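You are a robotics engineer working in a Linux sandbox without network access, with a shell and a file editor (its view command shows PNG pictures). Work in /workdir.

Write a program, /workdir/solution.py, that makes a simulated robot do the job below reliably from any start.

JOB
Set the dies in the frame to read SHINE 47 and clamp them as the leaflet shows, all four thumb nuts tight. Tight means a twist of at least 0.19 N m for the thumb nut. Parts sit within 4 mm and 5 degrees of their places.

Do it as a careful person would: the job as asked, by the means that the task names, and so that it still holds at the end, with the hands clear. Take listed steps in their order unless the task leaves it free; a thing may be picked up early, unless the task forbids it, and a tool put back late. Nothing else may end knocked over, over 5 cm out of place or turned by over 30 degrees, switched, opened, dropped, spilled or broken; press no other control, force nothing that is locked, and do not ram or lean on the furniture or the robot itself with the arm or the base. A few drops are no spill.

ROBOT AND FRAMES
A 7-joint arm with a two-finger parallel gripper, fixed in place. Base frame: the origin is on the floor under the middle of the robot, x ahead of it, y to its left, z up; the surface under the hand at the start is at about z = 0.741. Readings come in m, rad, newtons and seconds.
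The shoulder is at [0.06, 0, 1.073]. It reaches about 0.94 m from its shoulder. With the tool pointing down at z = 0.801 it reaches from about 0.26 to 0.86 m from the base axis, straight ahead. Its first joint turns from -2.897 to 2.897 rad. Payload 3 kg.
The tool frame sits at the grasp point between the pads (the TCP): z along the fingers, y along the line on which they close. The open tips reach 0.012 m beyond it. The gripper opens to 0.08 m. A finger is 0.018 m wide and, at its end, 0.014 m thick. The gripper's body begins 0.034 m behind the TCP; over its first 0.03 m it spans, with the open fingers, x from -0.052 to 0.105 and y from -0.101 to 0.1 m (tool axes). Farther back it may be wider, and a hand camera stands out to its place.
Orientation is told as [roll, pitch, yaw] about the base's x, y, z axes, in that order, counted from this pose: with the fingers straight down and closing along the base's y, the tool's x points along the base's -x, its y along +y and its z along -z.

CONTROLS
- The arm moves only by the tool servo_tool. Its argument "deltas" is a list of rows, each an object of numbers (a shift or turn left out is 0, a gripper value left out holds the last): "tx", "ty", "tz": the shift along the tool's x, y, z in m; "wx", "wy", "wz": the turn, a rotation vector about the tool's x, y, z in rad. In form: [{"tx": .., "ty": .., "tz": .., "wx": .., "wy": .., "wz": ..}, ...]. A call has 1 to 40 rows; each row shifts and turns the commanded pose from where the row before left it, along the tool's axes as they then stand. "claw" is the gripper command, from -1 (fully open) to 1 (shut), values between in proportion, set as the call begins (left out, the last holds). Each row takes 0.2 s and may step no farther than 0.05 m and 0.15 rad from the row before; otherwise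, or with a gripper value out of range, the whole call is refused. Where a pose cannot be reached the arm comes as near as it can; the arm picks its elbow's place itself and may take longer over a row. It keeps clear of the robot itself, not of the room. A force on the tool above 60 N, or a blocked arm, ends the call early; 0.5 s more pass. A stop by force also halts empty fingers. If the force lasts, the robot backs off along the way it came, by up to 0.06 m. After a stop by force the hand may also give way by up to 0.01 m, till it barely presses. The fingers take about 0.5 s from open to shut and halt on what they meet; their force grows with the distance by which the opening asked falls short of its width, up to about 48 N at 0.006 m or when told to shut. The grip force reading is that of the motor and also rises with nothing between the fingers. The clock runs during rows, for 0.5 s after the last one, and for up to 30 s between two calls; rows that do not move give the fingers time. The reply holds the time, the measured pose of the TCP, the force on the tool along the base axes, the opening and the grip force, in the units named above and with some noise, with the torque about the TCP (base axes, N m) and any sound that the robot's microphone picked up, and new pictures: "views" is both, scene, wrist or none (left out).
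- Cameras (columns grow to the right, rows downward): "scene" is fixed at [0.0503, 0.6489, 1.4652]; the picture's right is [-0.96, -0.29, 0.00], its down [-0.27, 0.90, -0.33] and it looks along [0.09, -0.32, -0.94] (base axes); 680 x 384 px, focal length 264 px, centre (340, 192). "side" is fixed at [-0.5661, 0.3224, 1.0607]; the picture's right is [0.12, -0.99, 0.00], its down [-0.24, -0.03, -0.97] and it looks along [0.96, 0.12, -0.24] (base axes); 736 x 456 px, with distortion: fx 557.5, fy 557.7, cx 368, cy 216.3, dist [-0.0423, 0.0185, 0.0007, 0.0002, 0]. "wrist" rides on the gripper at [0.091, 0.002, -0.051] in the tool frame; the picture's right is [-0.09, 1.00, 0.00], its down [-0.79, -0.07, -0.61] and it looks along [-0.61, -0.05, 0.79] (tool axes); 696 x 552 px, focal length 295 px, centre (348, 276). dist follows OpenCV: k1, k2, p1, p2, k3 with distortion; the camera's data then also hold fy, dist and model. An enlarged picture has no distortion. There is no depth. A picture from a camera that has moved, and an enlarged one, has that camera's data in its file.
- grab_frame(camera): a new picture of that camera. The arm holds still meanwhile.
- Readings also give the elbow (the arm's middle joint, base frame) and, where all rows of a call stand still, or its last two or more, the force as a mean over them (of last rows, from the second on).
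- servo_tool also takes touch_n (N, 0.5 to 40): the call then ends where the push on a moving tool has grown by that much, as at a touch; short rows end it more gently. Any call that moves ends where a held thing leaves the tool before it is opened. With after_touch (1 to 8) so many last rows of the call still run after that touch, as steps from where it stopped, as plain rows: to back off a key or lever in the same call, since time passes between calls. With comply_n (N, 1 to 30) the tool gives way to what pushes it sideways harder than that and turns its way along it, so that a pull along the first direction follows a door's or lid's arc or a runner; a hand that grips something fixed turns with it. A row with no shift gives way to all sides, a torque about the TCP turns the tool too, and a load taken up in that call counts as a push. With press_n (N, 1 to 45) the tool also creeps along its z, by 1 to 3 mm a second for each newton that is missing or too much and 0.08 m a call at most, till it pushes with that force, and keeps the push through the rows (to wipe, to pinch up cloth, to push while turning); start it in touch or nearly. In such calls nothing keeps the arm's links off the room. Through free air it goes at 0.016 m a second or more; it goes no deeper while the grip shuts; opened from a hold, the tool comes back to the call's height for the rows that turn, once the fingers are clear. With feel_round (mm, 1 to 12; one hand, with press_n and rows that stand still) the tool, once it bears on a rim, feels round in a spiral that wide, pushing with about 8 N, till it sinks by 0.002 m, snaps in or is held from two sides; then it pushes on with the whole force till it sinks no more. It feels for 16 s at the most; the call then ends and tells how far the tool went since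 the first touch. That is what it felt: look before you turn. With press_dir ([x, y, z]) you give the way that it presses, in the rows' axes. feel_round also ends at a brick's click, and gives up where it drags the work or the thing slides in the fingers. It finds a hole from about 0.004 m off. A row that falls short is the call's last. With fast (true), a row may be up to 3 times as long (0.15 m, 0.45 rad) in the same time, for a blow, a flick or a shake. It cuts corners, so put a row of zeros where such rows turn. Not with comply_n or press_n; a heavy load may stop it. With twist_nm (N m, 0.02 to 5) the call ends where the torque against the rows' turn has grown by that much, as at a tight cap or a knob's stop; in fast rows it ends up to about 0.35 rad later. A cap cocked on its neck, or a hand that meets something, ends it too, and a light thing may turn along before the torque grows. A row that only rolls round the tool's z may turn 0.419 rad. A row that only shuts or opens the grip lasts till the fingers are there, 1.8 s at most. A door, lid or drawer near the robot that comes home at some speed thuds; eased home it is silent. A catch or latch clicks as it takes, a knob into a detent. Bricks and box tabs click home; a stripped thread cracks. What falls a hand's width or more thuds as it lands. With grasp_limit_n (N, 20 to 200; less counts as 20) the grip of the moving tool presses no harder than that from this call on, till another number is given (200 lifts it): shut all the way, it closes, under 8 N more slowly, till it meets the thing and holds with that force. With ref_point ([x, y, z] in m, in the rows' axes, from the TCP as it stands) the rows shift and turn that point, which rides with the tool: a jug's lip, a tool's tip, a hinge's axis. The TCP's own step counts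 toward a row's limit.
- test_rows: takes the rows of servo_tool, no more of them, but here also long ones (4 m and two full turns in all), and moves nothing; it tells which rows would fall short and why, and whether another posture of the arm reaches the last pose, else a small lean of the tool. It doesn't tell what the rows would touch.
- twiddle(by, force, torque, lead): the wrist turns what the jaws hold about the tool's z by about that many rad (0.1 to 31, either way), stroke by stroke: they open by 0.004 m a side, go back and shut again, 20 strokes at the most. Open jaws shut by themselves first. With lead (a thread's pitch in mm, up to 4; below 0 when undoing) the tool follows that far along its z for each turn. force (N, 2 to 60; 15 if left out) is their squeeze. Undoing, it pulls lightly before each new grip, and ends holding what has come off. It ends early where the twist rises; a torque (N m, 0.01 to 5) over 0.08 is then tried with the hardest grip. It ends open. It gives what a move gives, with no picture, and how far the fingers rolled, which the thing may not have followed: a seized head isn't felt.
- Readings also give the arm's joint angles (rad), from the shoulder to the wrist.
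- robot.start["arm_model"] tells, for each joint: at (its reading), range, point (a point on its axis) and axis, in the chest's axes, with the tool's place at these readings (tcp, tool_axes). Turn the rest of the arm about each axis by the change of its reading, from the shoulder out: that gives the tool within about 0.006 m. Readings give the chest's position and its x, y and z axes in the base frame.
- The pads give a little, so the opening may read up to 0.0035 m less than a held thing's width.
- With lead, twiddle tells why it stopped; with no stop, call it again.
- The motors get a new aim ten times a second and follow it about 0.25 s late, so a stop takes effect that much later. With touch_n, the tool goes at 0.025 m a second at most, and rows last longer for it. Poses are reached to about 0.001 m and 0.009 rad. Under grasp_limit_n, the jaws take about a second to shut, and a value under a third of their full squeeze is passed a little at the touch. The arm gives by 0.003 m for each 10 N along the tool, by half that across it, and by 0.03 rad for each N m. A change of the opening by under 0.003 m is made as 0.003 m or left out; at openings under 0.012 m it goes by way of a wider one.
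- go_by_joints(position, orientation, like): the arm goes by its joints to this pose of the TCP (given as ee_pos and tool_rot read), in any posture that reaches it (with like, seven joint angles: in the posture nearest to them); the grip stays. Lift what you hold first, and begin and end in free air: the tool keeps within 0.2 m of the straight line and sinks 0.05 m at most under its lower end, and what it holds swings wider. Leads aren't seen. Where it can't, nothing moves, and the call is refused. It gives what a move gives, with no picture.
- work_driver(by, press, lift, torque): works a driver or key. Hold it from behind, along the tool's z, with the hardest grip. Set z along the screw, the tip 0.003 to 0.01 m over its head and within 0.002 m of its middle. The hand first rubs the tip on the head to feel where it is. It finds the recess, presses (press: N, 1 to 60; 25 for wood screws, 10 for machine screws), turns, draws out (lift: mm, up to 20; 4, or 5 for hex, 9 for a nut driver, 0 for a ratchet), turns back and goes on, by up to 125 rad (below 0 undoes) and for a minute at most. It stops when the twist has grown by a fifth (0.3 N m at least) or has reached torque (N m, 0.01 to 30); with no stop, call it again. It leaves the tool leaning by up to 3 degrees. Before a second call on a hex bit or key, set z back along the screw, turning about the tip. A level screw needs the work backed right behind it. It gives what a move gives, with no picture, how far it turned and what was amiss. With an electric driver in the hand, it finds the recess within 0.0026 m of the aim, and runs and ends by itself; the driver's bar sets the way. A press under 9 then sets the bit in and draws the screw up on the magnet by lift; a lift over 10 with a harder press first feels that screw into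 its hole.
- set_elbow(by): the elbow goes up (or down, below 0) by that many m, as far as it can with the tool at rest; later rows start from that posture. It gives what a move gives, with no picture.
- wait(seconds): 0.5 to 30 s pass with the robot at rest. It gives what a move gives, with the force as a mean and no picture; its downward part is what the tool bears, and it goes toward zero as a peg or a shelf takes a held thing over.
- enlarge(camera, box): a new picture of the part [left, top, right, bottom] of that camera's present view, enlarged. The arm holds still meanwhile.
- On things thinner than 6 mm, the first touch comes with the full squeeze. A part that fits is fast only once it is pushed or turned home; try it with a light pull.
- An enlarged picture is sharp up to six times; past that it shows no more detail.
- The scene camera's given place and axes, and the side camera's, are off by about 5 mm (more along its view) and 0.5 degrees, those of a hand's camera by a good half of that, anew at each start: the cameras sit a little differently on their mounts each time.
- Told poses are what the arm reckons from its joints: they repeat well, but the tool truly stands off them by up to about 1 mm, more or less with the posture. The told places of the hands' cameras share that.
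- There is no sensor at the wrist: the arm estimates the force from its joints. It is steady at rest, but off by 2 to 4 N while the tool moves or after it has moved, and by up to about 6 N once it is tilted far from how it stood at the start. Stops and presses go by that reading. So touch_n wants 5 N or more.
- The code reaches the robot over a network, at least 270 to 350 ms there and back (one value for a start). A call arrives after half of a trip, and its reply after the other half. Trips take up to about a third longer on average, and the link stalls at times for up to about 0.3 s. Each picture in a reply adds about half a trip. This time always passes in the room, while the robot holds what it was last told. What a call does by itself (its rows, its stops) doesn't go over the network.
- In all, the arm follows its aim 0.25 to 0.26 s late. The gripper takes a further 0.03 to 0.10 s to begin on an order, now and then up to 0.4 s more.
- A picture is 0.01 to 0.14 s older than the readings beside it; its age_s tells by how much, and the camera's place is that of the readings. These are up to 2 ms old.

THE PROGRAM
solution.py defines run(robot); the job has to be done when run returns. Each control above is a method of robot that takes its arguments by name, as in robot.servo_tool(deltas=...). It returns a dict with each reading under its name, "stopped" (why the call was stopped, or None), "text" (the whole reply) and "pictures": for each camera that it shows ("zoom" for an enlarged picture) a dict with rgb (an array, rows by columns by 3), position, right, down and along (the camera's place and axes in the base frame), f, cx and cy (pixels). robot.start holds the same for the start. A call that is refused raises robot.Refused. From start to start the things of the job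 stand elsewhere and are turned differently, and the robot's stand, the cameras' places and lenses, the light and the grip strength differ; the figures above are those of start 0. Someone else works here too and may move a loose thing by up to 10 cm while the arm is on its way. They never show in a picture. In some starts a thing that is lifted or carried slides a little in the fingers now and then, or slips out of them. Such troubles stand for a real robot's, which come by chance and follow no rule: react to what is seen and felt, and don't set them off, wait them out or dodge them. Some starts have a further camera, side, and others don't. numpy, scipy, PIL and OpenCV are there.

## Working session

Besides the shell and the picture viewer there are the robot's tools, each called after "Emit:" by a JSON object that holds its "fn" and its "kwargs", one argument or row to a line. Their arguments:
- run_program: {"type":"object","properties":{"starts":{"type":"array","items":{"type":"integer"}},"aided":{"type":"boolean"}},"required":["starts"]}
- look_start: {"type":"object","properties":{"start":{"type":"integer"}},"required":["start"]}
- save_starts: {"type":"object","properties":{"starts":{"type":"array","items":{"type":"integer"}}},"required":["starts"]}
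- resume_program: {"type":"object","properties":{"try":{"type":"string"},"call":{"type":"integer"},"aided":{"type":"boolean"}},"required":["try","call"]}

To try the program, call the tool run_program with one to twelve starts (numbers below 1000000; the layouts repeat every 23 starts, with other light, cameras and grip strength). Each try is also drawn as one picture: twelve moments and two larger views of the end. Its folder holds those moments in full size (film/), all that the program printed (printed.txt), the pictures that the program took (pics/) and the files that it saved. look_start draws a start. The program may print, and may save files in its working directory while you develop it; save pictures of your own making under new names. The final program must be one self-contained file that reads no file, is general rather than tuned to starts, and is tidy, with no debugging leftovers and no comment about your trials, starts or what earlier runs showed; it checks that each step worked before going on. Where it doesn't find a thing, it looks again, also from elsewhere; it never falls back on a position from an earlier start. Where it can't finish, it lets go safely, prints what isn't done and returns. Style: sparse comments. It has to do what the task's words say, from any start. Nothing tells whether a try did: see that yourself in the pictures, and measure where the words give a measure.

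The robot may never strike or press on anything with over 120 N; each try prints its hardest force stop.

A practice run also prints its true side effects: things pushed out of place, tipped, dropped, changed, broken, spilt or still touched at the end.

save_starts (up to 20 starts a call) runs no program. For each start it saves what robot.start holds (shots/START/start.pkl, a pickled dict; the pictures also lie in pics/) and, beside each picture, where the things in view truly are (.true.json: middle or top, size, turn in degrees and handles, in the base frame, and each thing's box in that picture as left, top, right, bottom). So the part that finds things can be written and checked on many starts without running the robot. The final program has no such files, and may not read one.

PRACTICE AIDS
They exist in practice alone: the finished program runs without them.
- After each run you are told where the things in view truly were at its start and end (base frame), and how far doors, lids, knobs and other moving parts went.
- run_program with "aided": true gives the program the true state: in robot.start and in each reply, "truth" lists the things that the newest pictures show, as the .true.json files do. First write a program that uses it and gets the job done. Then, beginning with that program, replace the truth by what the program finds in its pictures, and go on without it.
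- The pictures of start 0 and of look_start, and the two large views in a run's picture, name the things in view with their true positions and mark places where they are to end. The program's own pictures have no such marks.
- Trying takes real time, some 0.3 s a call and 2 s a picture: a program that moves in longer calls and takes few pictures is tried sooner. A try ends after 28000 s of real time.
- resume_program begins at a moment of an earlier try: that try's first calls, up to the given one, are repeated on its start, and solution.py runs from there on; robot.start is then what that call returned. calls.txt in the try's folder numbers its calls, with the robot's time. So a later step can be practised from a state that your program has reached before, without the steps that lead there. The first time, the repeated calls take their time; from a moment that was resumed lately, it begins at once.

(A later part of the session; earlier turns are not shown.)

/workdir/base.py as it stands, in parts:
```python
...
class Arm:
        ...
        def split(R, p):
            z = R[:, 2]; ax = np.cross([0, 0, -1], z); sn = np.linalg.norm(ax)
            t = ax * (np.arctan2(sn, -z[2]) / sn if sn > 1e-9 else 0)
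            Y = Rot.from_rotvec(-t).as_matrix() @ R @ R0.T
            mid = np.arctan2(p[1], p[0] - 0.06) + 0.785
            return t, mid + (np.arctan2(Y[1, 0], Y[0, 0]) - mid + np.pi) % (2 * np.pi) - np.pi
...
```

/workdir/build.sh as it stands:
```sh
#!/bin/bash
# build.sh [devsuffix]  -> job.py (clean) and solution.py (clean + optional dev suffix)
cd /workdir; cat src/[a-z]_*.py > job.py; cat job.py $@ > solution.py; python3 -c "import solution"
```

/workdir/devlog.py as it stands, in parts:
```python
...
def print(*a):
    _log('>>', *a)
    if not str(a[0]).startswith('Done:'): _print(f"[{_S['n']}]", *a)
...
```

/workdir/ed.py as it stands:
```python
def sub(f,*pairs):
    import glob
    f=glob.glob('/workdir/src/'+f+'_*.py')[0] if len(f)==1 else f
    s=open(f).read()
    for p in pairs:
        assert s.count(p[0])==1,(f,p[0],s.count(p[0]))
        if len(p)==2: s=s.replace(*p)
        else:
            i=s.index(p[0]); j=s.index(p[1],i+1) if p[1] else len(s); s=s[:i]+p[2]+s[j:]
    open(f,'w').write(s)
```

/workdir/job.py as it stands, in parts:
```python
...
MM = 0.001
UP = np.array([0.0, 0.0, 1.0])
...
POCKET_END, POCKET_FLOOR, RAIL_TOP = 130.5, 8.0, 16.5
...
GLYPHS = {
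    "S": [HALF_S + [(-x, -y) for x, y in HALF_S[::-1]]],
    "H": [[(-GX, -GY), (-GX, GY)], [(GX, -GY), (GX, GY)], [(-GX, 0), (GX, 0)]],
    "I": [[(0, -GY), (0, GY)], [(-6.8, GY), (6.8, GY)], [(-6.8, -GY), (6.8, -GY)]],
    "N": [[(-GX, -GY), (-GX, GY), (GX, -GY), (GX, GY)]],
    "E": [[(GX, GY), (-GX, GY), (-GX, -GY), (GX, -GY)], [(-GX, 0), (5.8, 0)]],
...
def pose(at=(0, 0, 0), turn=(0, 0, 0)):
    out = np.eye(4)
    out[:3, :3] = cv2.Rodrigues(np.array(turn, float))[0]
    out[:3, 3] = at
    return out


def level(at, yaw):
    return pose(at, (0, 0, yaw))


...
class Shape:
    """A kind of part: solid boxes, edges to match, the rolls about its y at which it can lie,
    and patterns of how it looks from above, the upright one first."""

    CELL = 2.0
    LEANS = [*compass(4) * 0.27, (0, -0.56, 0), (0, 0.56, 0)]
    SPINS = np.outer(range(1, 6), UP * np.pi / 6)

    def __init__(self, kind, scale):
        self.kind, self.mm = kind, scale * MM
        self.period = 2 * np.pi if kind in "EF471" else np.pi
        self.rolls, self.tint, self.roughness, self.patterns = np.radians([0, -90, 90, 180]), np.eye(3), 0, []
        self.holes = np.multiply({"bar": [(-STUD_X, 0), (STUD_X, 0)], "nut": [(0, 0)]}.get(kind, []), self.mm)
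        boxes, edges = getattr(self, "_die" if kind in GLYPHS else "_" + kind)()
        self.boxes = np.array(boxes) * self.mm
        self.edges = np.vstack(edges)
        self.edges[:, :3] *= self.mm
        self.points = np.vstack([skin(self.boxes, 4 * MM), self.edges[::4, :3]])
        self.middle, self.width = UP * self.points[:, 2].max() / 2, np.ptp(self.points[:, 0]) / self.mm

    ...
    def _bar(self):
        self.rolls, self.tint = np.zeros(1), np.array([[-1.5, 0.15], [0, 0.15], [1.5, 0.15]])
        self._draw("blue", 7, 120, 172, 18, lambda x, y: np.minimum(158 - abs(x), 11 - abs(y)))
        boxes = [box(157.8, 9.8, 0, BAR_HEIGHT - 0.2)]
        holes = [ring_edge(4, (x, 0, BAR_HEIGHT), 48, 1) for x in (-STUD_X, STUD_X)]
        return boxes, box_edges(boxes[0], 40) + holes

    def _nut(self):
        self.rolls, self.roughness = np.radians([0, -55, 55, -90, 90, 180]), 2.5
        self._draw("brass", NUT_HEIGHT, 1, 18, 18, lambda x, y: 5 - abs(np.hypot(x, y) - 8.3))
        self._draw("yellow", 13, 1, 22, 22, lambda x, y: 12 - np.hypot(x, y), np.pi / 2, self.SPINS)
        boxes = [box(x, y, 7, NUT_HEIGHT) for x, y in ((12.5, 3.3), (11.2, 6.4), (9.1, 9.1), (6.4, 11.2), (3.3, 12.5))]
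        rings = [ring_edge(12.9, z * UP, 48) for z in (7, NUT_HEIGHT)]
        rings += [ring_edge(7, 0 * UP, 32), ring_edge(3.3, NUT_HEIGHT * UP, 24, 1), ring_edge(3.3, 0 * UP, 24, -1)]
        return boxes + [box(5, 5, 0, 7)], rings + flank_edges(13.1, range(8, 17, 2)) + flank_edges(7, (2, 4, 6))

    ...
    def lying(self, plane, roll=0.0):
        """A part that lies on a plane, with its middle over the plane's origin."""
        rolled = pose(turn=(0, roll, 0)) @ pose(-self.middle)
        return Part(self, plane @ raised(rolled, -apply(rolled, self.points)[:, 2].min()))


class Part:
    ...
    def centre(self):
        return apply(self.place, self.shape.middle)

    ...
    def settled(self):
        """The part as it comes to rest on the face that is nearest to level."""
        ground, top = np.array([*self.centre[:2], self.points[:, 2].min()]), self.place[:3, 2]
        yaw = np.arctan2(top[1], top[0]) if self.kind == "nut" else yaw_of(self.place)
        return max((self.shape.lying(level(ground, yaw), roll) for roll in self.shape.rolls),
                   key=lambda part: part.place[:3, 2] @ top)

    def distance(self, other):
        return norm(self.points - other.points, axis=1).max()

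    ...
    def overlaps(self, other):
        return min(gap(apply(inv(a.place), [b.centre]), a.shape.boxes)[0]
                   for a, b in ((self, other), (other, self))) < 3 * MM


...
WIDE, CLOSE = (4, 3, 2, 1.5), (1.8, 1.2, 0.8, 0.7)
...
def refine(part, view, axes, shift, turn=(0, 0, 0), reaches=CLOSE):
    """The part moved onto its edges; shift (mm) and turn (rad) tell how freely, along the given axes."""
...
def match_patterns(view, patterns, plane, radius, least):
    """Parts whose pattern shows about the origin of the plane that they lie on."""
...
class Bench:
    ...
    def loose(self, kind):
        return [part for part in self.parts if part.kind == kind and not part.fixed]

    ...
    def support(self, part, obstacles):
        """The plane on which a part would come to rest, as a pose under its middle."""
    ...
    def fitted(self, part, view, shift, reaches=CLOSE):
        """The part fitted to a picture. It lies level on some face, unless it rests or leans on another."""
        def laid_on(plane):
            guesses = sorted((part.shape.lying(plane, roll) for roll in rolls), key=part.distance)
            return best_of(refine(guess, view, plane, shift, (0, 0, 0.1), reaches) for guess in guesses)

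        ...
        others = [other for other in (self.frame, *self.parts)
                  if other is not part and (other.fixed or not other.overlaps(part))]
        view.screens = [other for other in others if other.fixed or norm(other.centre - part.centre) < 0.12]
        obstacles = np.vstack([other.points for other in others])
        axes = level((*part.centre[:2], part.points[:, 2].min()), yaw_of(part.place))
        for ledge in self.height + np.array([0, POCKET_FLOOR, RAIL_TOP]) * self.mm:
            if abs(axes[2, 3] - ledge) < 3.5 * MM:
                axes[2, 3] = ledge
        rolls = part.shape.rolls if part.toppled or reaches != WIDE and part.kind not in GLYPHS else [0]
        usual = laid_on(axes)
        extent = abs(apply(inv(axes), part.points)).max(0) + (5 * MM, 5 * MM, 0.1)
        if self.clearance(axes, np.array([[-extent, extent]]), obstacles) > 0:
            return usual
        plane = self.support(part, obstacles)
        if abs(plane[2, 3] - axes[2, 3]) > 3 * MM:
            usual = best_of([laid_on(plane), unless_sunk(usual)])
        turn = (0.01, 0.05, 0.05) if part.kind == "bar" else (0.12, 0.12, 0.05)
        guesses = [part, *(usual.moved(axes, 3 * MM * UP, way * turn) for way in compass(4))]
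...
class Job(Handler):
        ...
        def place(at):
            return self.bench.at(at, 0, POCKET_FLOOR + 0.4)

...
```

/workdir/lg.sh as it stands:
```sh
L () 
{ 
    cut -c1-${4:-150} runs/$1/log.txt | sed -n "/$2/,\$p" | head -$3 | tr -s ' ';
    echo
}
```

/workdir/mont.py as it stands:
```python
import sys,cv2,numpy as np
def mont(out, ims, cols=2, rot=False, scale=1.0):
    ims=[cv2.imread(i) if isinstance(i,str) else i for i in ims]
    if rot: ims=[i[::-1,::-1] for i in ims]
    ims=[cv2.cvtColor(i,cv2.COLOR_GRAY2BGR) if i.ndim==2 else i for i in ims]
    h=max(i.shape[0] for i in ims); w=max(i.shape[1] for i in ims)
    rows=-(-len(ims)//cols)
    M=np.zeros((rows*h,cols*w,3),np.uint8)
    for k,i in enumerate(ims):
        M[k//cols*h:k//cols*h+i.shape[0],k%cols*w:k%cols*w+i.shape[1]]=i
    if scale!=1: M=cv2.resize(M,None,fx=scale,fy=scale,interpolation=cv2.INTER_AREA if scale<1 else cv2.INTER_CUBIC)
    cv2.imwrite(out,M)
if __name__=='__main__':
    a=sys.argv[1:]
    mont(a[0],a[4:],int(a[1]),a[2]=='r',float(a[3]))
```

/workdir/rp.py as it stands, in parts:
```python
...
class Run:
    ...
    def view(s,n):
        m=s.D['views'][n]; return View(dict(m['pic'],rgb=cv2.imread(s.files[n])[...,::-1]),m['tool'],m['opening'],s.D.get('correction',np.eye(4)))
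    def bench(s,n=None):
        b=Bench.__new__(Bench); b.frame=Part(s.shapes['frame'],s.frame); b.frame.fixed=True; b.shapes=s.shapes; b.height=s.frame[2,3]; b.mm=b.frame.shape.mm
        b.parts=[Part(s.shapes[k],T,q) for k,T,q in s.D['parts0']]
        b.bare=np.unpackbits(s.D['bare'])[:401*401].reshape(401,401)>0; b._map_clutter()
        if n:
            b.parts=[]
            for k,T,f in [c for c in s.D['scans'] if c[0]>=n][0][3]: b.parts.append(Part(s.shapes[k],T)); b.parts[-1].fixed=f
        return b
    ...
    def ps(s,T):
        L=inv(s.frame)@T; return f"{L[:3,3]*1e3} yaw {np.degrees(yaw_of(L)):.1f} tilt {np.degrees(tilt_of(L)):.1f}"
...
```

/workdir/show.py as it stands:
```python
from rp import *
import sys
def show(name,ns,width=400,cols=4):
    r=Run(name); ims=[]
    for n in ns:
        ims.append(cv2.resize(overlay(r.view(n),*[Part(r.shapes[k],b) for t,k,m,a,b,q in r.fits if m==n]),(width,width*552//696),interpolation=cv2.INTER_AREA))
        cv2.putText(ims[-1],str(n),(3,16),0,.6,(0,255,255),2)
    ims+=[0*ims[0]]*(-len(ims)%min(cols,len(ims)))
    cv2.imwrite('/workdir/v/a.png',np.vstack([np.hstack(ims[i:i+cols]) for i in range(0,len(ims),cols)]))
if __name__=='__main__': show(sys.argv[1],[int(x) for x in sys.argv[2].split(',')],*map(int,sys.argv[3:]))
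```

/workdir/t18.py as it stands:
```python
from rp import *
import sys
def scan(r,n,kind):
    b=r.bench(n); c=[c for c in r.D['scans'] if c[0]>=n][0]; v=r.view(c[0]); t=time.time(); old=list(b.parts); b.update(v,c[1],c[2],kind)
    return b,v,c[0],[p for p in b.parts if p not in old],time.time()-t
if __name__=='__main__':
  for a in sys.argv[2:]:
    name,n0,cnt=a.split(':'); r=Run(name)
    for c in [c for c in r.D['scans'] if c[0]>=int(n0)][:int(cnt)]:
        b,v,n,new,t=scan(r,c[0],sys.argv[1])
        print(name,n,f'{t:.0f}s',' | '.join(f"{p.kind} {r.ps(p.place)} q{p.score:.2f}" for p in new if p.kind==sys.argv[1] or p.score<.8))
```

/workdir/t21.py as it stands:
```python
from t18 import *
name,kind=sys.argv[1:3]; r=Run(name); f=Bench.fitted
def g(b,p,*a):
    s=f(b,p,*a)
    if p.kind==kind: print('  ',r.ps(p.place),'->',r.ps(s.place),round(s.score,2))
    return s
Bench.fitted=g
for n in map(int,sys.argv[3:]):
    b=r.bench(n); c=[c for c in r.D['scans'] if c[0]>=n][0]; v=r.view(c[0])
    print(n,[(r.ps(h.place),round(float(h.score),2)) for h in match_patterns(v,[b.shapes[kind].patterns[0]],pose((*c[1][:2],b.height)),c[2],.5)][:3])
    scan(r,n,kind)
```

View /workdir/v/a.png

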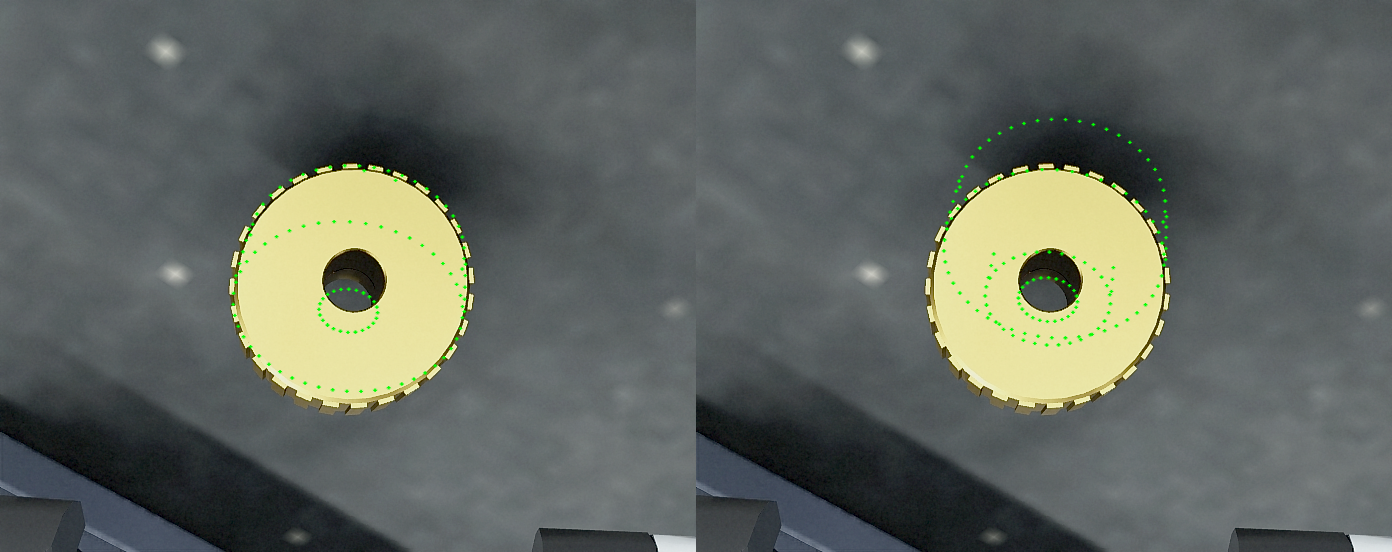

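```bash
cd /workdir && cat > t22.py <<'E'
from rp import *
r=Run('031_start21')
print([t for t in r.D['views'][529]['truth'] if 'nut' in t['name']])
for n in (527,529):
  b=r.bench(n); v=r.view(n)
  f=[f for f in r.fits if f[2]==n][0]
  p=Part(b.shapes['nut'],f[3]); print(r.ps(p.place))
  out=[]; t=time.time()
  for roll in np.radians((55,90)):
    for yaw in np.arange(12)*np.pi/6:
      pl=level((*p.centre[:2],b.height),yaw)
      g=p.shape.lying(pl,roll)
      s=refine(g,v,pl,(2,2,.3),(0,0,.1),WIDE+CLOSE); out.append(s)
  out.sort(key=lambda s:-s.score); print(time.time()-t)
  for s in out[:4]: print('  ',r.ps(s.place),round(s.score,2))
E
timeout 200 python3 t22.py
```

```text
[{'name': 'thumb nut', 'centre': [0.276, 0.574, 0.765], 'size': [0.026, 0.026, 0.017], 'yaw': 143.0, 'tilt': 0, 'foot_top_z': [0.756, 0.773]}, {'name': 'thumb nut', 'centre': [0.501, 0.395, 0.765], 'size': [0.026, 0.026, 0.017], 'yaw': -173.0, 'tilt': 0, 'foot_top_z': [0.756, 0.773]}, {'name': 'thumb nut', 'centre': [0.448, 0.329, 0.765], 'size': [0.026, 0.026, 0.017], 'yaw': -157.0, 'tilt': 0, 'foot_top_z': [0.756, 0.773]}, {'name': 'thumb nut', 'centre': [0.399, 0.273, 0.742], 'size': [0.026, 0.026, 0.017], 'yaw': -120.0, 'tilt': 54, 'foot_top_z': [0.724, 0.759]}]
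[ 140.8 -118.6    0. ] yaw 38.6 tilt 0.0
0.492706298828125
   [ 137.7 -110.     6.4] yaw -66.4 tilt 55.0 0.98
   [ 136.1 -110.9    6.5] yaw -57.8 tilt 55.0 0.96
   [ 135.7 -110.1   12.9] yaw -55.6 tilt 90.0 0.53
   [ 138.5 -108.7   12.9] yaw -74.3 tilt 90.0 0.52
[ 140.8 -118.3   -0. ] yaw 38.0 tilt 0.0
0.5036525726318359
   [ 139.2 -108.9    6.5] yaw -73.5 tilt 55.0 1.0
   [ 135.1 -111.     6.5] yaw -53.0 tilt 55.0 1.0
   [ 131.4 -115.4    6.5] yaw -27.8 tilt 55.0 0.94
   [ 132.7 -108.3   12.8] yaw -50.8 tilt 90.0 0.54
```

```bash
cd /workdir && cp -r src src_bak_031 && cat > e.py <<'E'
from ed import sub
sub('a',
('''    """A kind of part: solid boxes, edges to match, the rolls about its y at which it can lie,
    and patterns of how it looks from above, the upright one first."""''',
'''    """A kind of part: solid boxes, edges to match, the ways it can lie at one spot (yaw, and roll about its y),
    and patterns of how it looks from above. The upright ones come first."""'''),
('''        self.rolls, self.tint, self.roughness, self.patterns = np.radians([0, -90, 90, 180]), np.eye(3), 0, []
''','''        self.rests = list(product(np.arange(0, 6.2, np.pi)[:round(self.period / np.pi)], np.radians([0, -90, 90, 180])))
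        self.tint, self.roughness, self.patterns = np.eye(3), 0, []
'''),
('''        self.rolls, self.tint = np.zeros(1), np.array(''','''        self.rests, self.tint = [(0, 0)], np.array('''),
('''        self.rolls, self.roughness = np.radians([0, -55, 55, -90, 90, 180]), 2.5
''','''        self.rests, self.roughness = np.radians([(0, 0), (0, 180), *product(range(0, 360, 30), (55, 90))]), 2.5
'''),
('''        return max((self.shape.lying(level(ground, yaw), roll) for roll in self.shape.rolls),''',
 '''        return max((self.shape.lying(level(ground, yaw), roll) for _, roll in self.shape.rests),'''),
)
sub('a',('''        self.rests = list(product(np.arange(0, 6.2, np.pi)[:round(self.period / np.pi)], np.radians([0, -90, 90, 180])))''',
'''        self.rests = np.radians(list(product((0, 180)[:round(self.period / np.pi)], (0, -90, 90, 180))))'''))
sub('d',
('''            guesses = sorted((part.shape.lying(plane, roll) for roll in rolls), key=part.distance)
''','''            guesses = [part.shape.lying(plane @ level(0 * UP, yaw), roll) for yaw, roll in rests]
            guesses.sort(key=lambda guess: round(-guess.place[:3, 2] @ part.place[:3, 2], 6))
'''),
('''        rolls = part.shape.rolls if part.toppled or reaches != WIDE and part.kind not in GLYPHS else [0]
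''','''        rests = part.shape.rests if part.toppled or reaches != WIDE else [(0, 0)]
'''))
E
python3 e.py && grep -n "rolls" src/*; ./build.sh devlog.py inject.py; cat t14.py t20.py
```

```text
from rp import *
from t2 import KIND
from truth import truth
import sys
def layout(s):
    d=sorted(glob.glob(f'runs/*_start{s}/dev.pkl'))
    T=[t for t in truth(s) if t['name'] in KIND]
    if d and 'bare' in pickle.load(open(d[-1],'rb')): b=Run(d[-1].split('/')[1]).bench()
    else:
        S=[t for t in T if 'bar' in t['name']][0]['size'][0]/.316; z=np.mean([t['foot_top_z'][0] for t in T]); c=np.mean([t['centre'] for t in T],0)
        b=Bench.__new__(Bench); b.shapes={k:Shape(k,S) for k in (*GLYPHS,'spacer','bar','nut','frame')}
        b.frame=Part(Shape('frame',.01),level((*c[:2],z),bearing(c)-np.pi/2)); b.height=z; b.mm=S*MM; b.parts=[]; b.bare=np.ones((401,401),bool); b.bare[-30:]=0; b._map_clutter()
    b.parts=[b.shapes[KIND[t['name']]].lying(level([*t["centre"][:2],b.height],np.radians(t["yaw"]))) for t in T]
    return b
if __name__=='__main__':
  rng=np.random.default_rng(0); bad=n=0
  for s in range(23):
    b=layout(s); o=[]
    for p in b.parts:
        if p.kind in 'F1': continue
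        g=plan_grasp(b,p,b.at(0,0,8),b.solid_points(p))
        if g.cost>22: o.append(f"{p.kind[:2]}:{g.cost:.0f}(r{norm((p.centre-SHOULDER)[:2]):.3f})")
        if p.kind=='bar': continue
        for k in range(int(sys.argv[1])):
            q=p.moved(np.eye(4),compass(1,rng.random())[0]*rng.uniform(.05,.1)); obs=b.solid_points(p); r=norm((q.centre-SHOULDER)[:2])
            if b.clearance(q.place,q.shape.boxes,obs)<.008 or r>.9 or r<.28: continue
            n+=1
            if plan_grasp(b,q,b.at(0,0,8),obs).hold is None: bad+=1; o.append(f"[{p.kind[:2]} r{r:.2f} c{b.clearance(q.place,q.shape.boxes,obs)*1e3:.0f}]")
    if o: print(s,' '.join(o))
  print(bad,n)
from t18 import *
from collections import Counter
from multiprocessing import Pool
def one(d):
    cv2.setNumThreads(1); r=Run(d.split('/')[1]); o=[]; n=0
    for c in r.D['scans']:
        f=[f for f in r.fits if f[2]==c[0]+1 and f[5]>.55]
        if c[2]>.3 or not f: continue
        f=f[-1]; b,v,_,new,t=scan(r,c[0],f[1]); want=Part(r.shapes[f[1]],f[4]); n+=1
        e=min((norm(p.centre-want.centre) for p in b.loose(f[1])),default=1)
        extra=[k for k,m in Counter(p.kind for p in b.parts).items() if m>dict(nut=4,bar=2).get(k,1) and any(p.kind==k for p in new)]
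        if e>.003 or extra: o.append(f"{c[0]}:{f[1]} e{e*1e3:.0f} {extra or ''}")
        elif e<.003:
            p=min(b.loose(f[1]),key=lambda p:norm(p.centre-want.centre)); s=b.fitted(p,r.view(f[2]),(2,2,.3))
            if s.score<f[5]-.1 or norm(s.centre-want.centre)>.0012: o.append(f"{c[0]}:{f[1]} fit {s.score:.2f}/{f[5]:.2f} {norm(s.centre-want.centre)*1e3:.1f}")
    return f"{d[5:]} {n} "+' | '.join(o)
if __name__=='__main__':
  with Pool(2) as p:
    for l in p.imap(one,sorted(sum((glob.glob('runs/'+a) for a in sys.argv[1:]),[]))): print(l,flush=True)
```

```bash
cd /workdir && cat > e.py <<'E'
from ed import sub
sub('d',
('''        rests = part.shape.rests if part.toppled or reaches != WIDE else [(0, 0)]
''','''        rests = part.shape.rests
        if not part.toppled and (reaches == WIDE or part.kind in GLYPHS):
            rests = [(yaw, roll) for yaw, roll in rests if not roll]
'''))
E
python3 e.py && ./build.sh devlog.py inject.py; cat > t23.py <<'E'
# replays every measure fit of the given runs and tells where the result differs
from rp import *
import sys
from multiprocessing import Pool
def one(d):
    cv2.setNumThreads(1); r=Run(d.split('/')[1]); o=[]; seen=set(); b=r.bench()
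    for t,k,n,a,c,q in r.fits:
        if t!='measure' or (n,k) in seen or k not in sys.argv[1].split(','): continue
        seen.add((n,k)); p=Part(r.shapes[k],a); b.parts=[p]
        for kk,T,f in r.D['screens'][n]:
            if kk!='frame' and norm(T-a)>1e-6: b.parts.append(Part(r.shapes[kk],T)); b.parts[-1].fixed=f
        s=b.fitted(p,r.view(n),(.5,.5,3) if k=='nut' and a[2,3]>b.height+.02 else (2,2,.3)); w=Part(r.shapes[k],c)
        if s.distance(w)>.004 and (k!='nut' or norm(s.place[:3,2:]-c[:3,2:])>.05): o.append(f"\n  {n} {k} {r.ps(c)} q{q:.2f} -> {r.ps(s.place)} q{s.score:.2f}")
    return f"{d[5:]} {len(seen)}"+''.join(o[:6])
if __name__=='__main__':
  with Pool(2) as p:
    for l in p.imap(one,sorted(sum((glob.glob('runs/'+a) for a in sys.argv[2:]),[]))): print(l,flush=True)
E
OMP_NUM_THREADS=1 timeout 570 python3 t23.py nut,E,4,7 '031*' '029*'
```

```text
029_start32 31
029_start34 29
029_start35 31
029_start40 27
029_start41 31
029_start42 33
029_start43 29
029_start44 27
031_start10 45
031_start14 19
031_start17 43
031_start18 41
031_start2 39
031_start20 41
  346 nut [-232.    -3.5    6.7] yaw 39.4 tilt 55.0 q0.33 -> [-233.7  -20.3   13.2] yaw 110.7 tilt 90.0 q0.35
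031_start21 64
  225 7 [247.4  81.5  17.3] yaw 161.6 tilt 90.0 q0.55 -> [247.3  81.5  17.3] yaw -18.3 tilt 90.0 q0.91
  235 7 [237.3  85.5  -0.1] yaw 161.2 tilt 0.0 q0.66 -> [237.3  85.5   0.3] yaw -18.8 tilt 0.0 q0.98
  237 7 [236.8  85.7   0.1] yaw 161.2 tilt 0.0 q0.55 -> [236.8  85.7   0.2] yaw -18.8 tilt 0.0 q0.89
  242 7 [237.3  85.5  -0.1] yaw 161.2 tilt 0.0 q0.65 -> [237.3  85.5   0.3] yaw -18.8 tilt 0.0 q0.97
  244 7 [237.1  85.8   0.2] yaw 161.2 tilt 0.0 q0.54 -> [237.   85.8   0.3] yaw -18.8 tilt 0.0 q0.89
  527 nut [ 140.8 -118.3   -0. ] yaw 38.0 tilt 0.0 q0.68 -> [ 137.4 -110.2    6.4] yaw -65.3 tilt 55.0 q0.98
031_start6 31
```

```bash
cd /workdir && . ./lg.sh; L 031_start21 'INJECT drop bar' 46 170; python3 show.py 031_start21 314,319 696 2
```

```text
[306 667s] INJECT drop bar [ -9.7 -48.5 49.5] yaw 178.5 tilt 0.2
[309 672s] >> bar: injected slip; trying again
[314 681s] scan + - bar[ -9.5 -49.2 68.8]t0q1.00
[317 685s] measure bar [ 28.9 -92. 0.1] yaw 170.1 tilt 0.0 d [-0.2 0.2 0.5] q 0.77 | 0.77>0.77 [-0. 0. 0.][ 0.5 -0. 0. ]
[317 685s] measure bar [ 28.9 -92. 0.1] yaw 170.1 tilt 0.0 d [-0.2 0.2 0.5] q 0.77 | 0.77>0.77 [-0. 0. 0.][ 0.5 -0. 0. ]
[317 685s] grasp bar cost 2.0 final True r 0.450 [ 0. 0. 15.5] yaw -0.0 tilt 0.0
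[319 691s] measure bar [ 29. -92.2 0.7] yaw 170.1 tilt 0.0 d [-0.1 0.1 0.6] q 0.66 | 0.66>0.66 [ 0. 0. -0.1][ 0. -0.1 0. ]
[319 691s] measure bar [ 29. -92.2 0.7] yaw 170.1 tilt 0.0 d [-0.1 0.1 0.6] q 0.66 | 0.66>0.66 [ 0. 0. -0.1][ 0. -0.1 0. ]
[322 697s] servo_tool {'touch_n': 8} -> stopped in row 5: the force on the tool changed by as much a [0.329, 0.3619, 0.7615] [-0.3, -0.8, 3.2] w 0.0258 
[322 697s] ease False [ 0.1 -1.4 -15.1] [-0.3, -0.8, 3.2]
[322 697s] >> bar: the fingers met something on their way down; trying again
[327 705s] measure bar [ 28.6 -93.3 0. ] yaw 170.3 tilt 0.0 d [ 0.2 1.1 -0.7] q 0.93 | 0.93>0.92 [0.1 0. 0. ][ 0.4 0.1 -0. ]
[327 705s] grasp bar cost 1.1 final True r 0.449 [ 0. 0. 15.5] yaw 180.0 tilt 0.0
[329 712s] measure bar [ 28.6 -93.3 0.1] yaw 170.4 tilt 0.0 d [0. 0. 0.1] q 0.90 | 0.90>0.88 [ 0.5 -0.1 -0.1][-0.5 0.1 0. ]
[331 716s] servo_tool {'touch_n': 8} -> stopped in row 4: the force on the tool changed by as much a [0.3284, 0.3618, 0.7619] [0.2, -2.3, 1.7] w 0.033 
[331 716s] ease False [ -0. 2. -16.1] [0.2, -2.3, 1.7]
[331 716s] >> bar: the fingers met something on their way down; trying again
[336 724s] measure bar [ 28.6 -93.4 0.2] yaw 170.3 tilt 0.0 d [-0.1 0.1 0.1] q 0.94 | 0.94>0.94 [0.3 0. 0.1][ 0.4 0.2 -0. ]
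[336 724s] grasp bar cost 6.1 final True r 0.448 [ 0. 0. 15.5] yaw -0.0 tilt 0.0
[338 730s] measure bar [ 28.8 -93.5 0.3] yaw 170.4 tilt 0.0 d [-0.1 0.1 0.1] q 0.93 | 0.93>0.93 [ 0.1 -0. -0.2][-0.2 -0.1 0. ]
[342 736s] servo_tool {'touch_n': 8} -> stopped in row 3: the force on the tool changed by as much a [0.328, 0.3612, 0.7665] [-0.7, -2.4, 1.8] w 0.0326 
[342 736s] ease False [ 0. -1.5 -20.5] [-0.7, -2.4, 1.8]
[342 736s] >> bar: the fingers met something on their way down; trying again
[347 744s] measure bar [ 28.6 -93.2 0.3] yaw 170.3 tilt 0.0 d [ 0.2 -0.2 0. ] q 0.95 | 0.95>0.95 [0.1 0. 0.1][ 0.3 0.1 -0. ]
[347 744s] grasp bar cost 7.2 final True r 0.449 [ 0. 0. 15.5] yaw 180.0 tilt 0.0
[349 750s] measure bar [ 28.7 -93.1 -0.2] yaw 170.4 tilt 0.0 d [-0. -0.1 -0.5] q 0.91 | 0.91>0.88 [-0. -0. -0.2][-0.6 0.1 0. ]
[352 755s] servo_tool {'touch_n': 8} -> stopped in row 3: the force on the tool changed by as much a [0.3275, 0.3611, 0.7666] [-2.1, -3.0, 2.3] w 0.0323 
[352 755s] ease False [ 0.1 0.7 -21.1] [-2.1, -3.0, 2.3]
[352 755s] >> bar: the fingers met something on their way down; trying again
[357 763s] measure bar [ 28.7 -92.1 0.2] yaw 170.0 tilt 0.0 d [ 0.1 -1. 0.4] q 0.93 | 0.93>0.93 [0. 0. 0.][ 0.4 0. -0. ]
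[357 763s] grasp bar cost 11.1 final False r 0.450 [-49.3 0. 15.5] yaw -0.0 tilt 0.0
[359 769s] measure bar [ 28.7 -92.2 0.5] yaw 170.0 tilt 0.0 d [0. 0.1 0.3] q 0.91 | 0.91>0.91 [ 0. -0. -0.][-0.1 -0. 0. ]
[362 773s] servo_tool {'touch_n': 8} -> stopped in row 2: the force on the tool changed by as much a [0.3598, 0.3246, 0.7669] [-0.8, -2.2, 1.5] w 0.0326 
[362 773s] ease False [ -0.5 0.1 -20.7] [-0.8, -2.2, 1.5]
[362 773s] >> bar: the fingers met something on their way down; trying again
[367 780s] measure bar [ 28.1 -91. 0.3] yaw 170.0 tilt 0.0 d [ 0.8 -1.1 -0.2] q 0.93 | 0.93>0.93 [0.2 0. 0.1][ 0.3 0.2 -0. ]
[367 780s] grasp bar cost 11.9 final False r 0.451 [-49.3 0. 15.5] yaw 180.0 tilt 0.0
[369 787s] measure bar [ 28.1 -91. 0.3] yaw 170.0 tilt 0.0 d [-0. -0. 0.] q 0.92 | 0.92>0.93 [-0.4 0.1 -0.6][0. 0.2 0. ]
[371 790s] servo_tool {'touch_n': 8} -> stopped in row 3: the force on the tool changed by as much a [0.3606, 0.3257, 0.7667] [-1.8, -1.7, 2.1] w 0.0323 
[371 790s] ease False [ 0.1 0.1 -20.7] [-1.8, -1.7, 2.1]
[371 790s] >> bar: the fingers met something on their way down; trying again
[376 799s] measure bar [ 28.2 -90.6 0.2] yaw 170.2 tilt 0.0 d [ 0. -0.4 -0.1] q 0.92 | 0.92>0.92 [0. 0. 0.][0.4 0. 0. ]
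[376 799s] grasp bar cost 12.1 final False r 0.451 [-98.7 0. 15.5] yaw -0.0 tilt 0.0
[378 805s] measure bar [ 28.2 -90.4 0.5] yaw 170.2 tilt 0.0 d [ 0. -0.2 0.3] q 0.84 | 0.84>0.85 [ 0.2 0. -0.3][ 0.3 -0.1 0. ]
[381 811s] seized bar w 19.0/19.7
[384 816s] set down [ 26.5 -104.9 0.5] yaw 170.4 tilt 0.3
```

View /workdir/v/a.png

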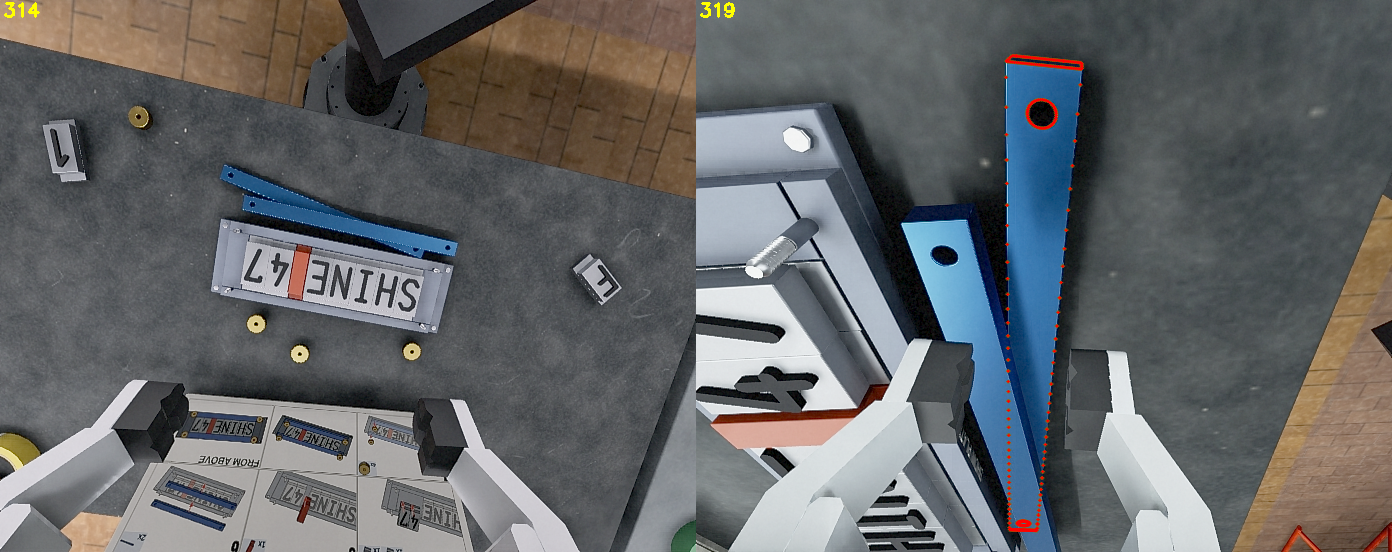

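```bash
cd /workdir && cat > t22.py <<'E'
from t18 import *
import job
r=Run('031_start21')
for n in (314,326):
  b=r.bench(n); c=[c for c in r.D['scans'] if c[0]>=n][0]; v=r.view(c[0])
  d=job.distinct; job.distinct=lambda p:p
  hits=match_patterns(v,[b.shapes['bar'].patterns[0]],pose((*c[1][:2],b.height)),c[2],.45); job.distinct=d
  hits.sort(key=lambda h:-h.score)
  for h in hits[:14]: print(r.ps(h.place),round(float(h.score),2))
  print()
E
timeout 200 python3 t22.py
```

```text
[-15.6 -80.8   0. ] yaw 179.6 tilt 0.0 0.67
[ 30.3 -93.1   0. ] yaw 169.1 tilt 0.0 0.66
[ 29.2 -93.7   0. ] yaw 170.6 tilt 0.0 0.65
[-14.8 -80.9   0. ] yaw -178.9 tilt 0.0 0.62
[-12.5 -80.7   0. ] yaw 178.1 tilt 0.0 0.6
[ 30.  -94.6   0. ] yaw 172.1 tilt 0.0 0.55
[ 29.6 -92.2   0. ] yaw 167.6 tilt 0.0 0.55
[-17.5 -84.3   0. ] yaw 176.6 tilt 0.0 0.52
[-14. -81.   0.] yaw -177.4 tilt 0.0 0.5
[-18.8 -88.    0. ] yaw 175.1 tilt 0.0 0.49
[-20.  -89.8   0. ] yaw 173.6 tilt 0.0 0.49
[-16.9 -88.1   0. ] yaw 172.1 tilt 0.0 0.47
[ 28.8 -97.2   0. ] yaw 173.6 tilt 0.0 0.46

[ 28.7 -94.1   0. ] yaw 170.6 tilt 0.0 0.77
[-10.8 -94.3   0. ] yaw -168.4 tilt 0.0 0.75
[ 26.7 -93.8   0. ] yaw 169.1 tilt 0.0 0.72
[-18.3 -96.6   0. ] yaw -169.9 tilt 0.0 0.68
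[-17.  -94.8   0. ] yaw -166.9 tilt 0.0 0.65
[ 28.7 -94.1   0. ] yaw 172.1 tilt 0.0 0.65
[ 29.  -92.2   0. ] yaw 167.6 tilt 0.0 0.56
[-18.1 -97.3   0. ] yaw -171.4 tilt 0.0 0.52
[-19.3 -94.6   0. ] yaw -165.4 tilt 0.0 0.49
[ 28.6 -96.1   0. ] yaw 173.6 tilt 0.0 0.48
```

```bash
cd /workdir && cat > e.py <<'E'
from ed import sub
sub('a',
('''    def overlaps(self, other):
''','''    def overlaps(self, other):
        if self.kind == other.kind == "bar" and abs(self.place[:3, 0] @ other.place[:3, 1]) > 0.1:
            return False
'''))
sub('d',
('''            if all(part.score < 0.82 for part in self.loose(wanted)):''','''            if wanted == "bar" or all(part.score < 0.82 for part in self.loose(wanted)):'''))
E
python3 e.py && ./build.sh devlog.py inject.py; timeout 500 python3 t21.py 031_start21 bar 314 326 422
```

```text
314 [('[-15.6 -80.8   0. ] yaw 179.6 tilt 0.0', 0.67), ('[ 30.3 -93.1   0. ] yaw 169.1 tilt 0.0', 0.66)]
   [-13.2 -80.3   9.2] yaw 179.6 tilt 0.0 -> [-12.6 -80.3   9. ] yaw 179.2 tilt 0.0 0.98
   [-15.6 -80.8   0. ] yaw 179.6 tilt 0.0 -> [-12.5 -80.3   9.3] yaw 179.2 tilt 0.0 0.98
326 [('[ 28.7 -94.1   0. ] yaw 170.6 tilt 0.0', 0.77), ('[-10.8 -94.3   0. ] yaw -168.4 tilt 0.0', 0.75)]
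   [-11.3 -94.9  10.4] yaw -168.4 tilt 0.0 -> [-10.9 -94.5   9.3] yaw -168.8 tilt 0.0 1.0
   [-10.8 -94.3   0. ] yaw -168.4 tilt 0.0 -> [-10.9 -94.5   9.7] yaw -168.8 tilt 0.0 1.0
422 [('[ -7.9 -42.1   0. ] yaw 179.6 tilt 0.0', 0.88), ('[ 6.5 48.6  0. ] yaw 179.6 tilt 0.0', 0.85)]
   [-2.9 38.6 37.3] yaw 179.6 tilt 0.0 -> [-5.7 39.  34.5] yaw -179.9 tilt 0.0 0.66
   [  3.6 -42.8  37.3] yaw 179.6 tilt 0.0 -> [  5.9 -42.9  34.9] yaw 180.0 tilt 0.0 0.86
   [ -7.9 -42.1   0. ] yaw 179.6 tilt 0.0 -> [ -8.  -42.8  37.1] yaw 179.9 tilt 0.0 0.67
```

```bash
cd /workdir && cat > e.py <<'E'
from ed import sub
sub('d',
('''            for plane in (self.support(part, obstacles) for part in lifted):
                if plane[2, 3] > self.height + 3 * MM:
                    guesses += [guess for guess in match_patterns(view, patterns, plane, 0.025, least)[:1]
                                if all(norm(guess.centre - other.centre) > 2 * MM for other in guesses)]
''','''            rails = obstacles[obstacles[:, 2] < self.height + (RAIL_TOP + 1) * self.mm]
            for plane in [self.support(part, obstacles) for part in lifted] + [self.support(lifted[1], rails)]:
                if plane[2, 3] > self.height + 3 * MM:
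                    near = [guess for guess in match_patterns(view, patterns, plane, 0.025, least)
                            if norm(guess.centre - plane[:3, 3]) < 0.045]
                    guesses += [guess for guess in near[:1]
                                if all(norm(guess.centre - other.centre) > 2 * MM for other in guesses)]
'''))
E
python3 e.py && ./build.sh devlog.py inject.py; timeout 500 python3 t21.py 031_start21 bar 422; . ./lg.sh; grep -n INJECT runs/031_start14/log.txt | cut -c1-120; tail -42 runs/031_start14/log.txt | cut -c1-150 | tr -s ' ' | grep -v joints
```

```text
422 [('[ -7.9 -42.1   0. ] yaw 179.6 tilt 0.0', 0.88), ('[ 6.5 48.6  0. ] yaw 179.6 tilt 0.0', 0.85)]
   [ -1.  -42.5  16.3] yaw 179.6 tilt 0.0 -> [ -1.1 -42.5  16.1] yaw 180.0 tilt 0.0 1.0
   [  2.4 -42.4  37.3] yaw 179.6 tilt 0.0 -> [ -1.1 -42.5  16.1] yaw 180.0 tilt 0.0 1.0
   [ -7.9 -42.1   0. ] yaw 179.6 tilt 0.0 -> [ -8.  -42.8  37.1] yaw 179.9 tilt 0.0 0.67
15:[57 108s] INJECT drop S [ -2.4 -49.5  47.4] yaw 152.2 tilt 0.2
65:[155 296s] INJECT drop N [-315.7   98.1   46.8] yaw -154.7 tilt 0.2
91:[209 398s] INJECT drop 4 [34.3  9.2 47.2] yaw -2.7 tilt 0.1
[222 433s] measure 4 [113.6 7.6 29.2] yaw -178.2 tilt 180.0 d [0.4 0. 4.5] q 0.93 | 0.93>0.98 [-0.2 -0. 2.8][ 0. -0.8 0. ]
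[224 436s] >> 4: the hand fell short of its pose; trying again
[229 443s] measure 4 [113.3 7. 33.6] yaw -178.4 tilt 173.0 d [-0.3 0.6 -4.4] q 0.78 | 0.78>1.00 [0.1 0.7 2.7][-7.1 -0.5 -0.1]
[229 443s] measure 4 [113.5 7. 33.7] yaw -177.7 tilt 173.0 d [-0.1 0.6 -4.5] q 0.81 | 0.81>1.00 [-0.1 0.7 2.8][-7. -0.4 0.5]
[229 443s] grasp 4 cost 55.4 final False r 0.629 [-0. -6.1 -0. ] yaw 90.0 tilt 130.0
[231 448s] measure 4 [113.8 7.5 29.2] yaw -178.3 tilt 180.0 d [0.5 0. 4.4] q 0.93 | 0.93>1.00 [-0.2 -0. 2.7][-0.4 -0.7 -0.1]
[233 452s] >> 4: the hand fell short of its pose; trying again
[238 458s] measure 4 [114.3 8.1 29.8] yaw -178.2 tilt 180.0 d [ 0.5 -0.6 -0.6] q 0.85 | 0.85>0.93 [-0.5 -0.5 -5.3][11.3 -1.4 0.1]
[238 458s] grasp 4 cost 56.7 final False r 0.629 [-0. -0.8 -4.6] yaw 90.0 tilt 150.0
[240 464s] measure 4 [113.2 7.9 30.1] yaw -178.2 tilt 180.0 d [-1.1 0.1 -0.3] q 0.99 | 0.99>0.98 [0. 0.1 0. ][-0.2 0. 0. ]
[243 470s] seized 4 w 34.4/34.8
[247 481s] set down [80.7 92.4 41. ] yaw -89.0 tilt 87.2
[249 486s] scan + 4[12.3 86.2 21.9]t180q0.90 - 4[80.7 92.4 41. ]t87q1.00
[252 510s] measure 4 [12.2 86.5 21.9] yaw 87.9 tilt 180.0 d [-0.3 0.1 -0.1] q 0.55
[252 510s] measure 4 [12.2 86.1 21.8] yaw 87.3 tilt 180.0 d [0.1 0.1 0.1] q 0.60
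[252 510s] >> 4: no way to grip or free the 4; trying again
[257 572s] measure 4 [12.2 86.5 21.9] yaw 87.9 tilt 180.0 d [ 0. -0. 0.] q 0.56
[257 572s] measure 4 [12.2 86.5 21.9] yaw 87.9 tilt 180.0 d [ 0. -0. 0.] q 0.57
[257 572s] >> 4: no way to grip or free the 4; trying again
[262 634s] measure 4 [12.2 86.5 21.9] yaw 87.9 tilt 180.0 d [-0. 0. 0.] q 0.57
[262 634s] measure 4 [12.2 86.5 21.9] yaw 87.9 tilt 180.0 d [0. 0. 0.] q 0.56
[262 634s] >> 4: no way to grip or free the 4; trying again
[267 696s] measure 4 [12.2 86.5 22. ] yaw 87.9 tilt 180.0 d [-0. -0. -0.] q 0.56
[267 696s] measure 4 [12.2 86.5 22. ] yaw 87.9 tilt 180.0 d [ 0. -0. -0.1] q 0.56
[267 696s] >> 4: no way to grip or free the 4; trying again
[272 758s] measure 4 [12.2 86.5 21.9] yaw 88.0 tilt 180.0 d [-0.1 -0. 0. ] q 0.59
[272 758s] measure 4 [12.2 85.8 21.6] yaw 88.0 tilt 180.0 d [ 0.6 -0. 0.3] q 0.93
[272 758s] >> 4: no way to grip or free the 4; trying again
[277 820s] measure 4 [12.1 85.8 21.7] yaw 88.0 tilt 180.0 d [ 0. 0.1 -0.1] q 0.92
[277 820s] >> 4: no way to grip or free the 4; trying again
[282 882s] measure 4 [12.2 85.7 21.7] yaw 88.0 tilt 180.0 d [ 0.1 -0.1 0.1] q 0.92
[282 882s] >> 4: no way to grip or free the 4; trying again
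[287 945s] measure 4 [12.1 85.7 21.7] yaw 88.0 tilt 180.0 d [-0. 0.1 -0.1] q 0.92
[287 945s] >> 4: no way to grip or free the 4; trying again
[287 945s] >> Stopped: no success with the 4. Not done: setting 4, setting 7, closing up 47, setting the spacer, checking the row, laying the back bar
cpu 626
```

```bash
cd /workdir && python3 show.py 031_start14 249,277 600 2; cat > t22.py <<'E'
from t18 import *
r=Run('031_start14')
b=r.bench(276)
for p in b.parts: print(p.kind,r.ps(p.place),p.fixed)
E
timeout 200 python3 t22.py
```

```text
nut [205.4  24.3   0.1] yaw 45.6 tilt 0.0 False
nut [278.2  44.9   0. ] yaw 45.8 tilt 0.0 False
1 [383.6 -55.   -0.1] yaw -19.3 tilt 0.0 False
bar [  46.  -144.4    0. ] yaw 179.5 tilt 0.0 False
bar [ 59.6 -93.5  -0.3] yaw 176.5 tilt 0.0 False
nut [192.2  90.   -0. ] yaw 45.2 tilt 0.0 False
nut [ -1.8 127.2   0.1] yaw 45.8 tilt 0.0 False
7 [-282.5  145.7   -0.2] yaw -63.7 tilt 0.0 False
spacer [-208.7 -148.6    0.1] yaw 94.7 tilt 0.0 False
F [-431.4  -87.    -0.2] yaw 25.2 tilt 0.0 False
S [-116.7    0.2    8.3] yaw 180.0 tilt 0.0 True
H [-81.3   0.    8.3] yaw -180.0 tilt 0.0 True
I [-46.7   0.4   8.4] yaw 179.9 tilt 0.0 True
N [-11.6  -0.2   8.2] yaw 179.7 tilt 0.0 True
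E [23.  -0.   8.2] yaw -0.2 tilt 0.0 True
4 [12.2 85.8 21.6] yaw 88.0 tilt 180.0 False
```

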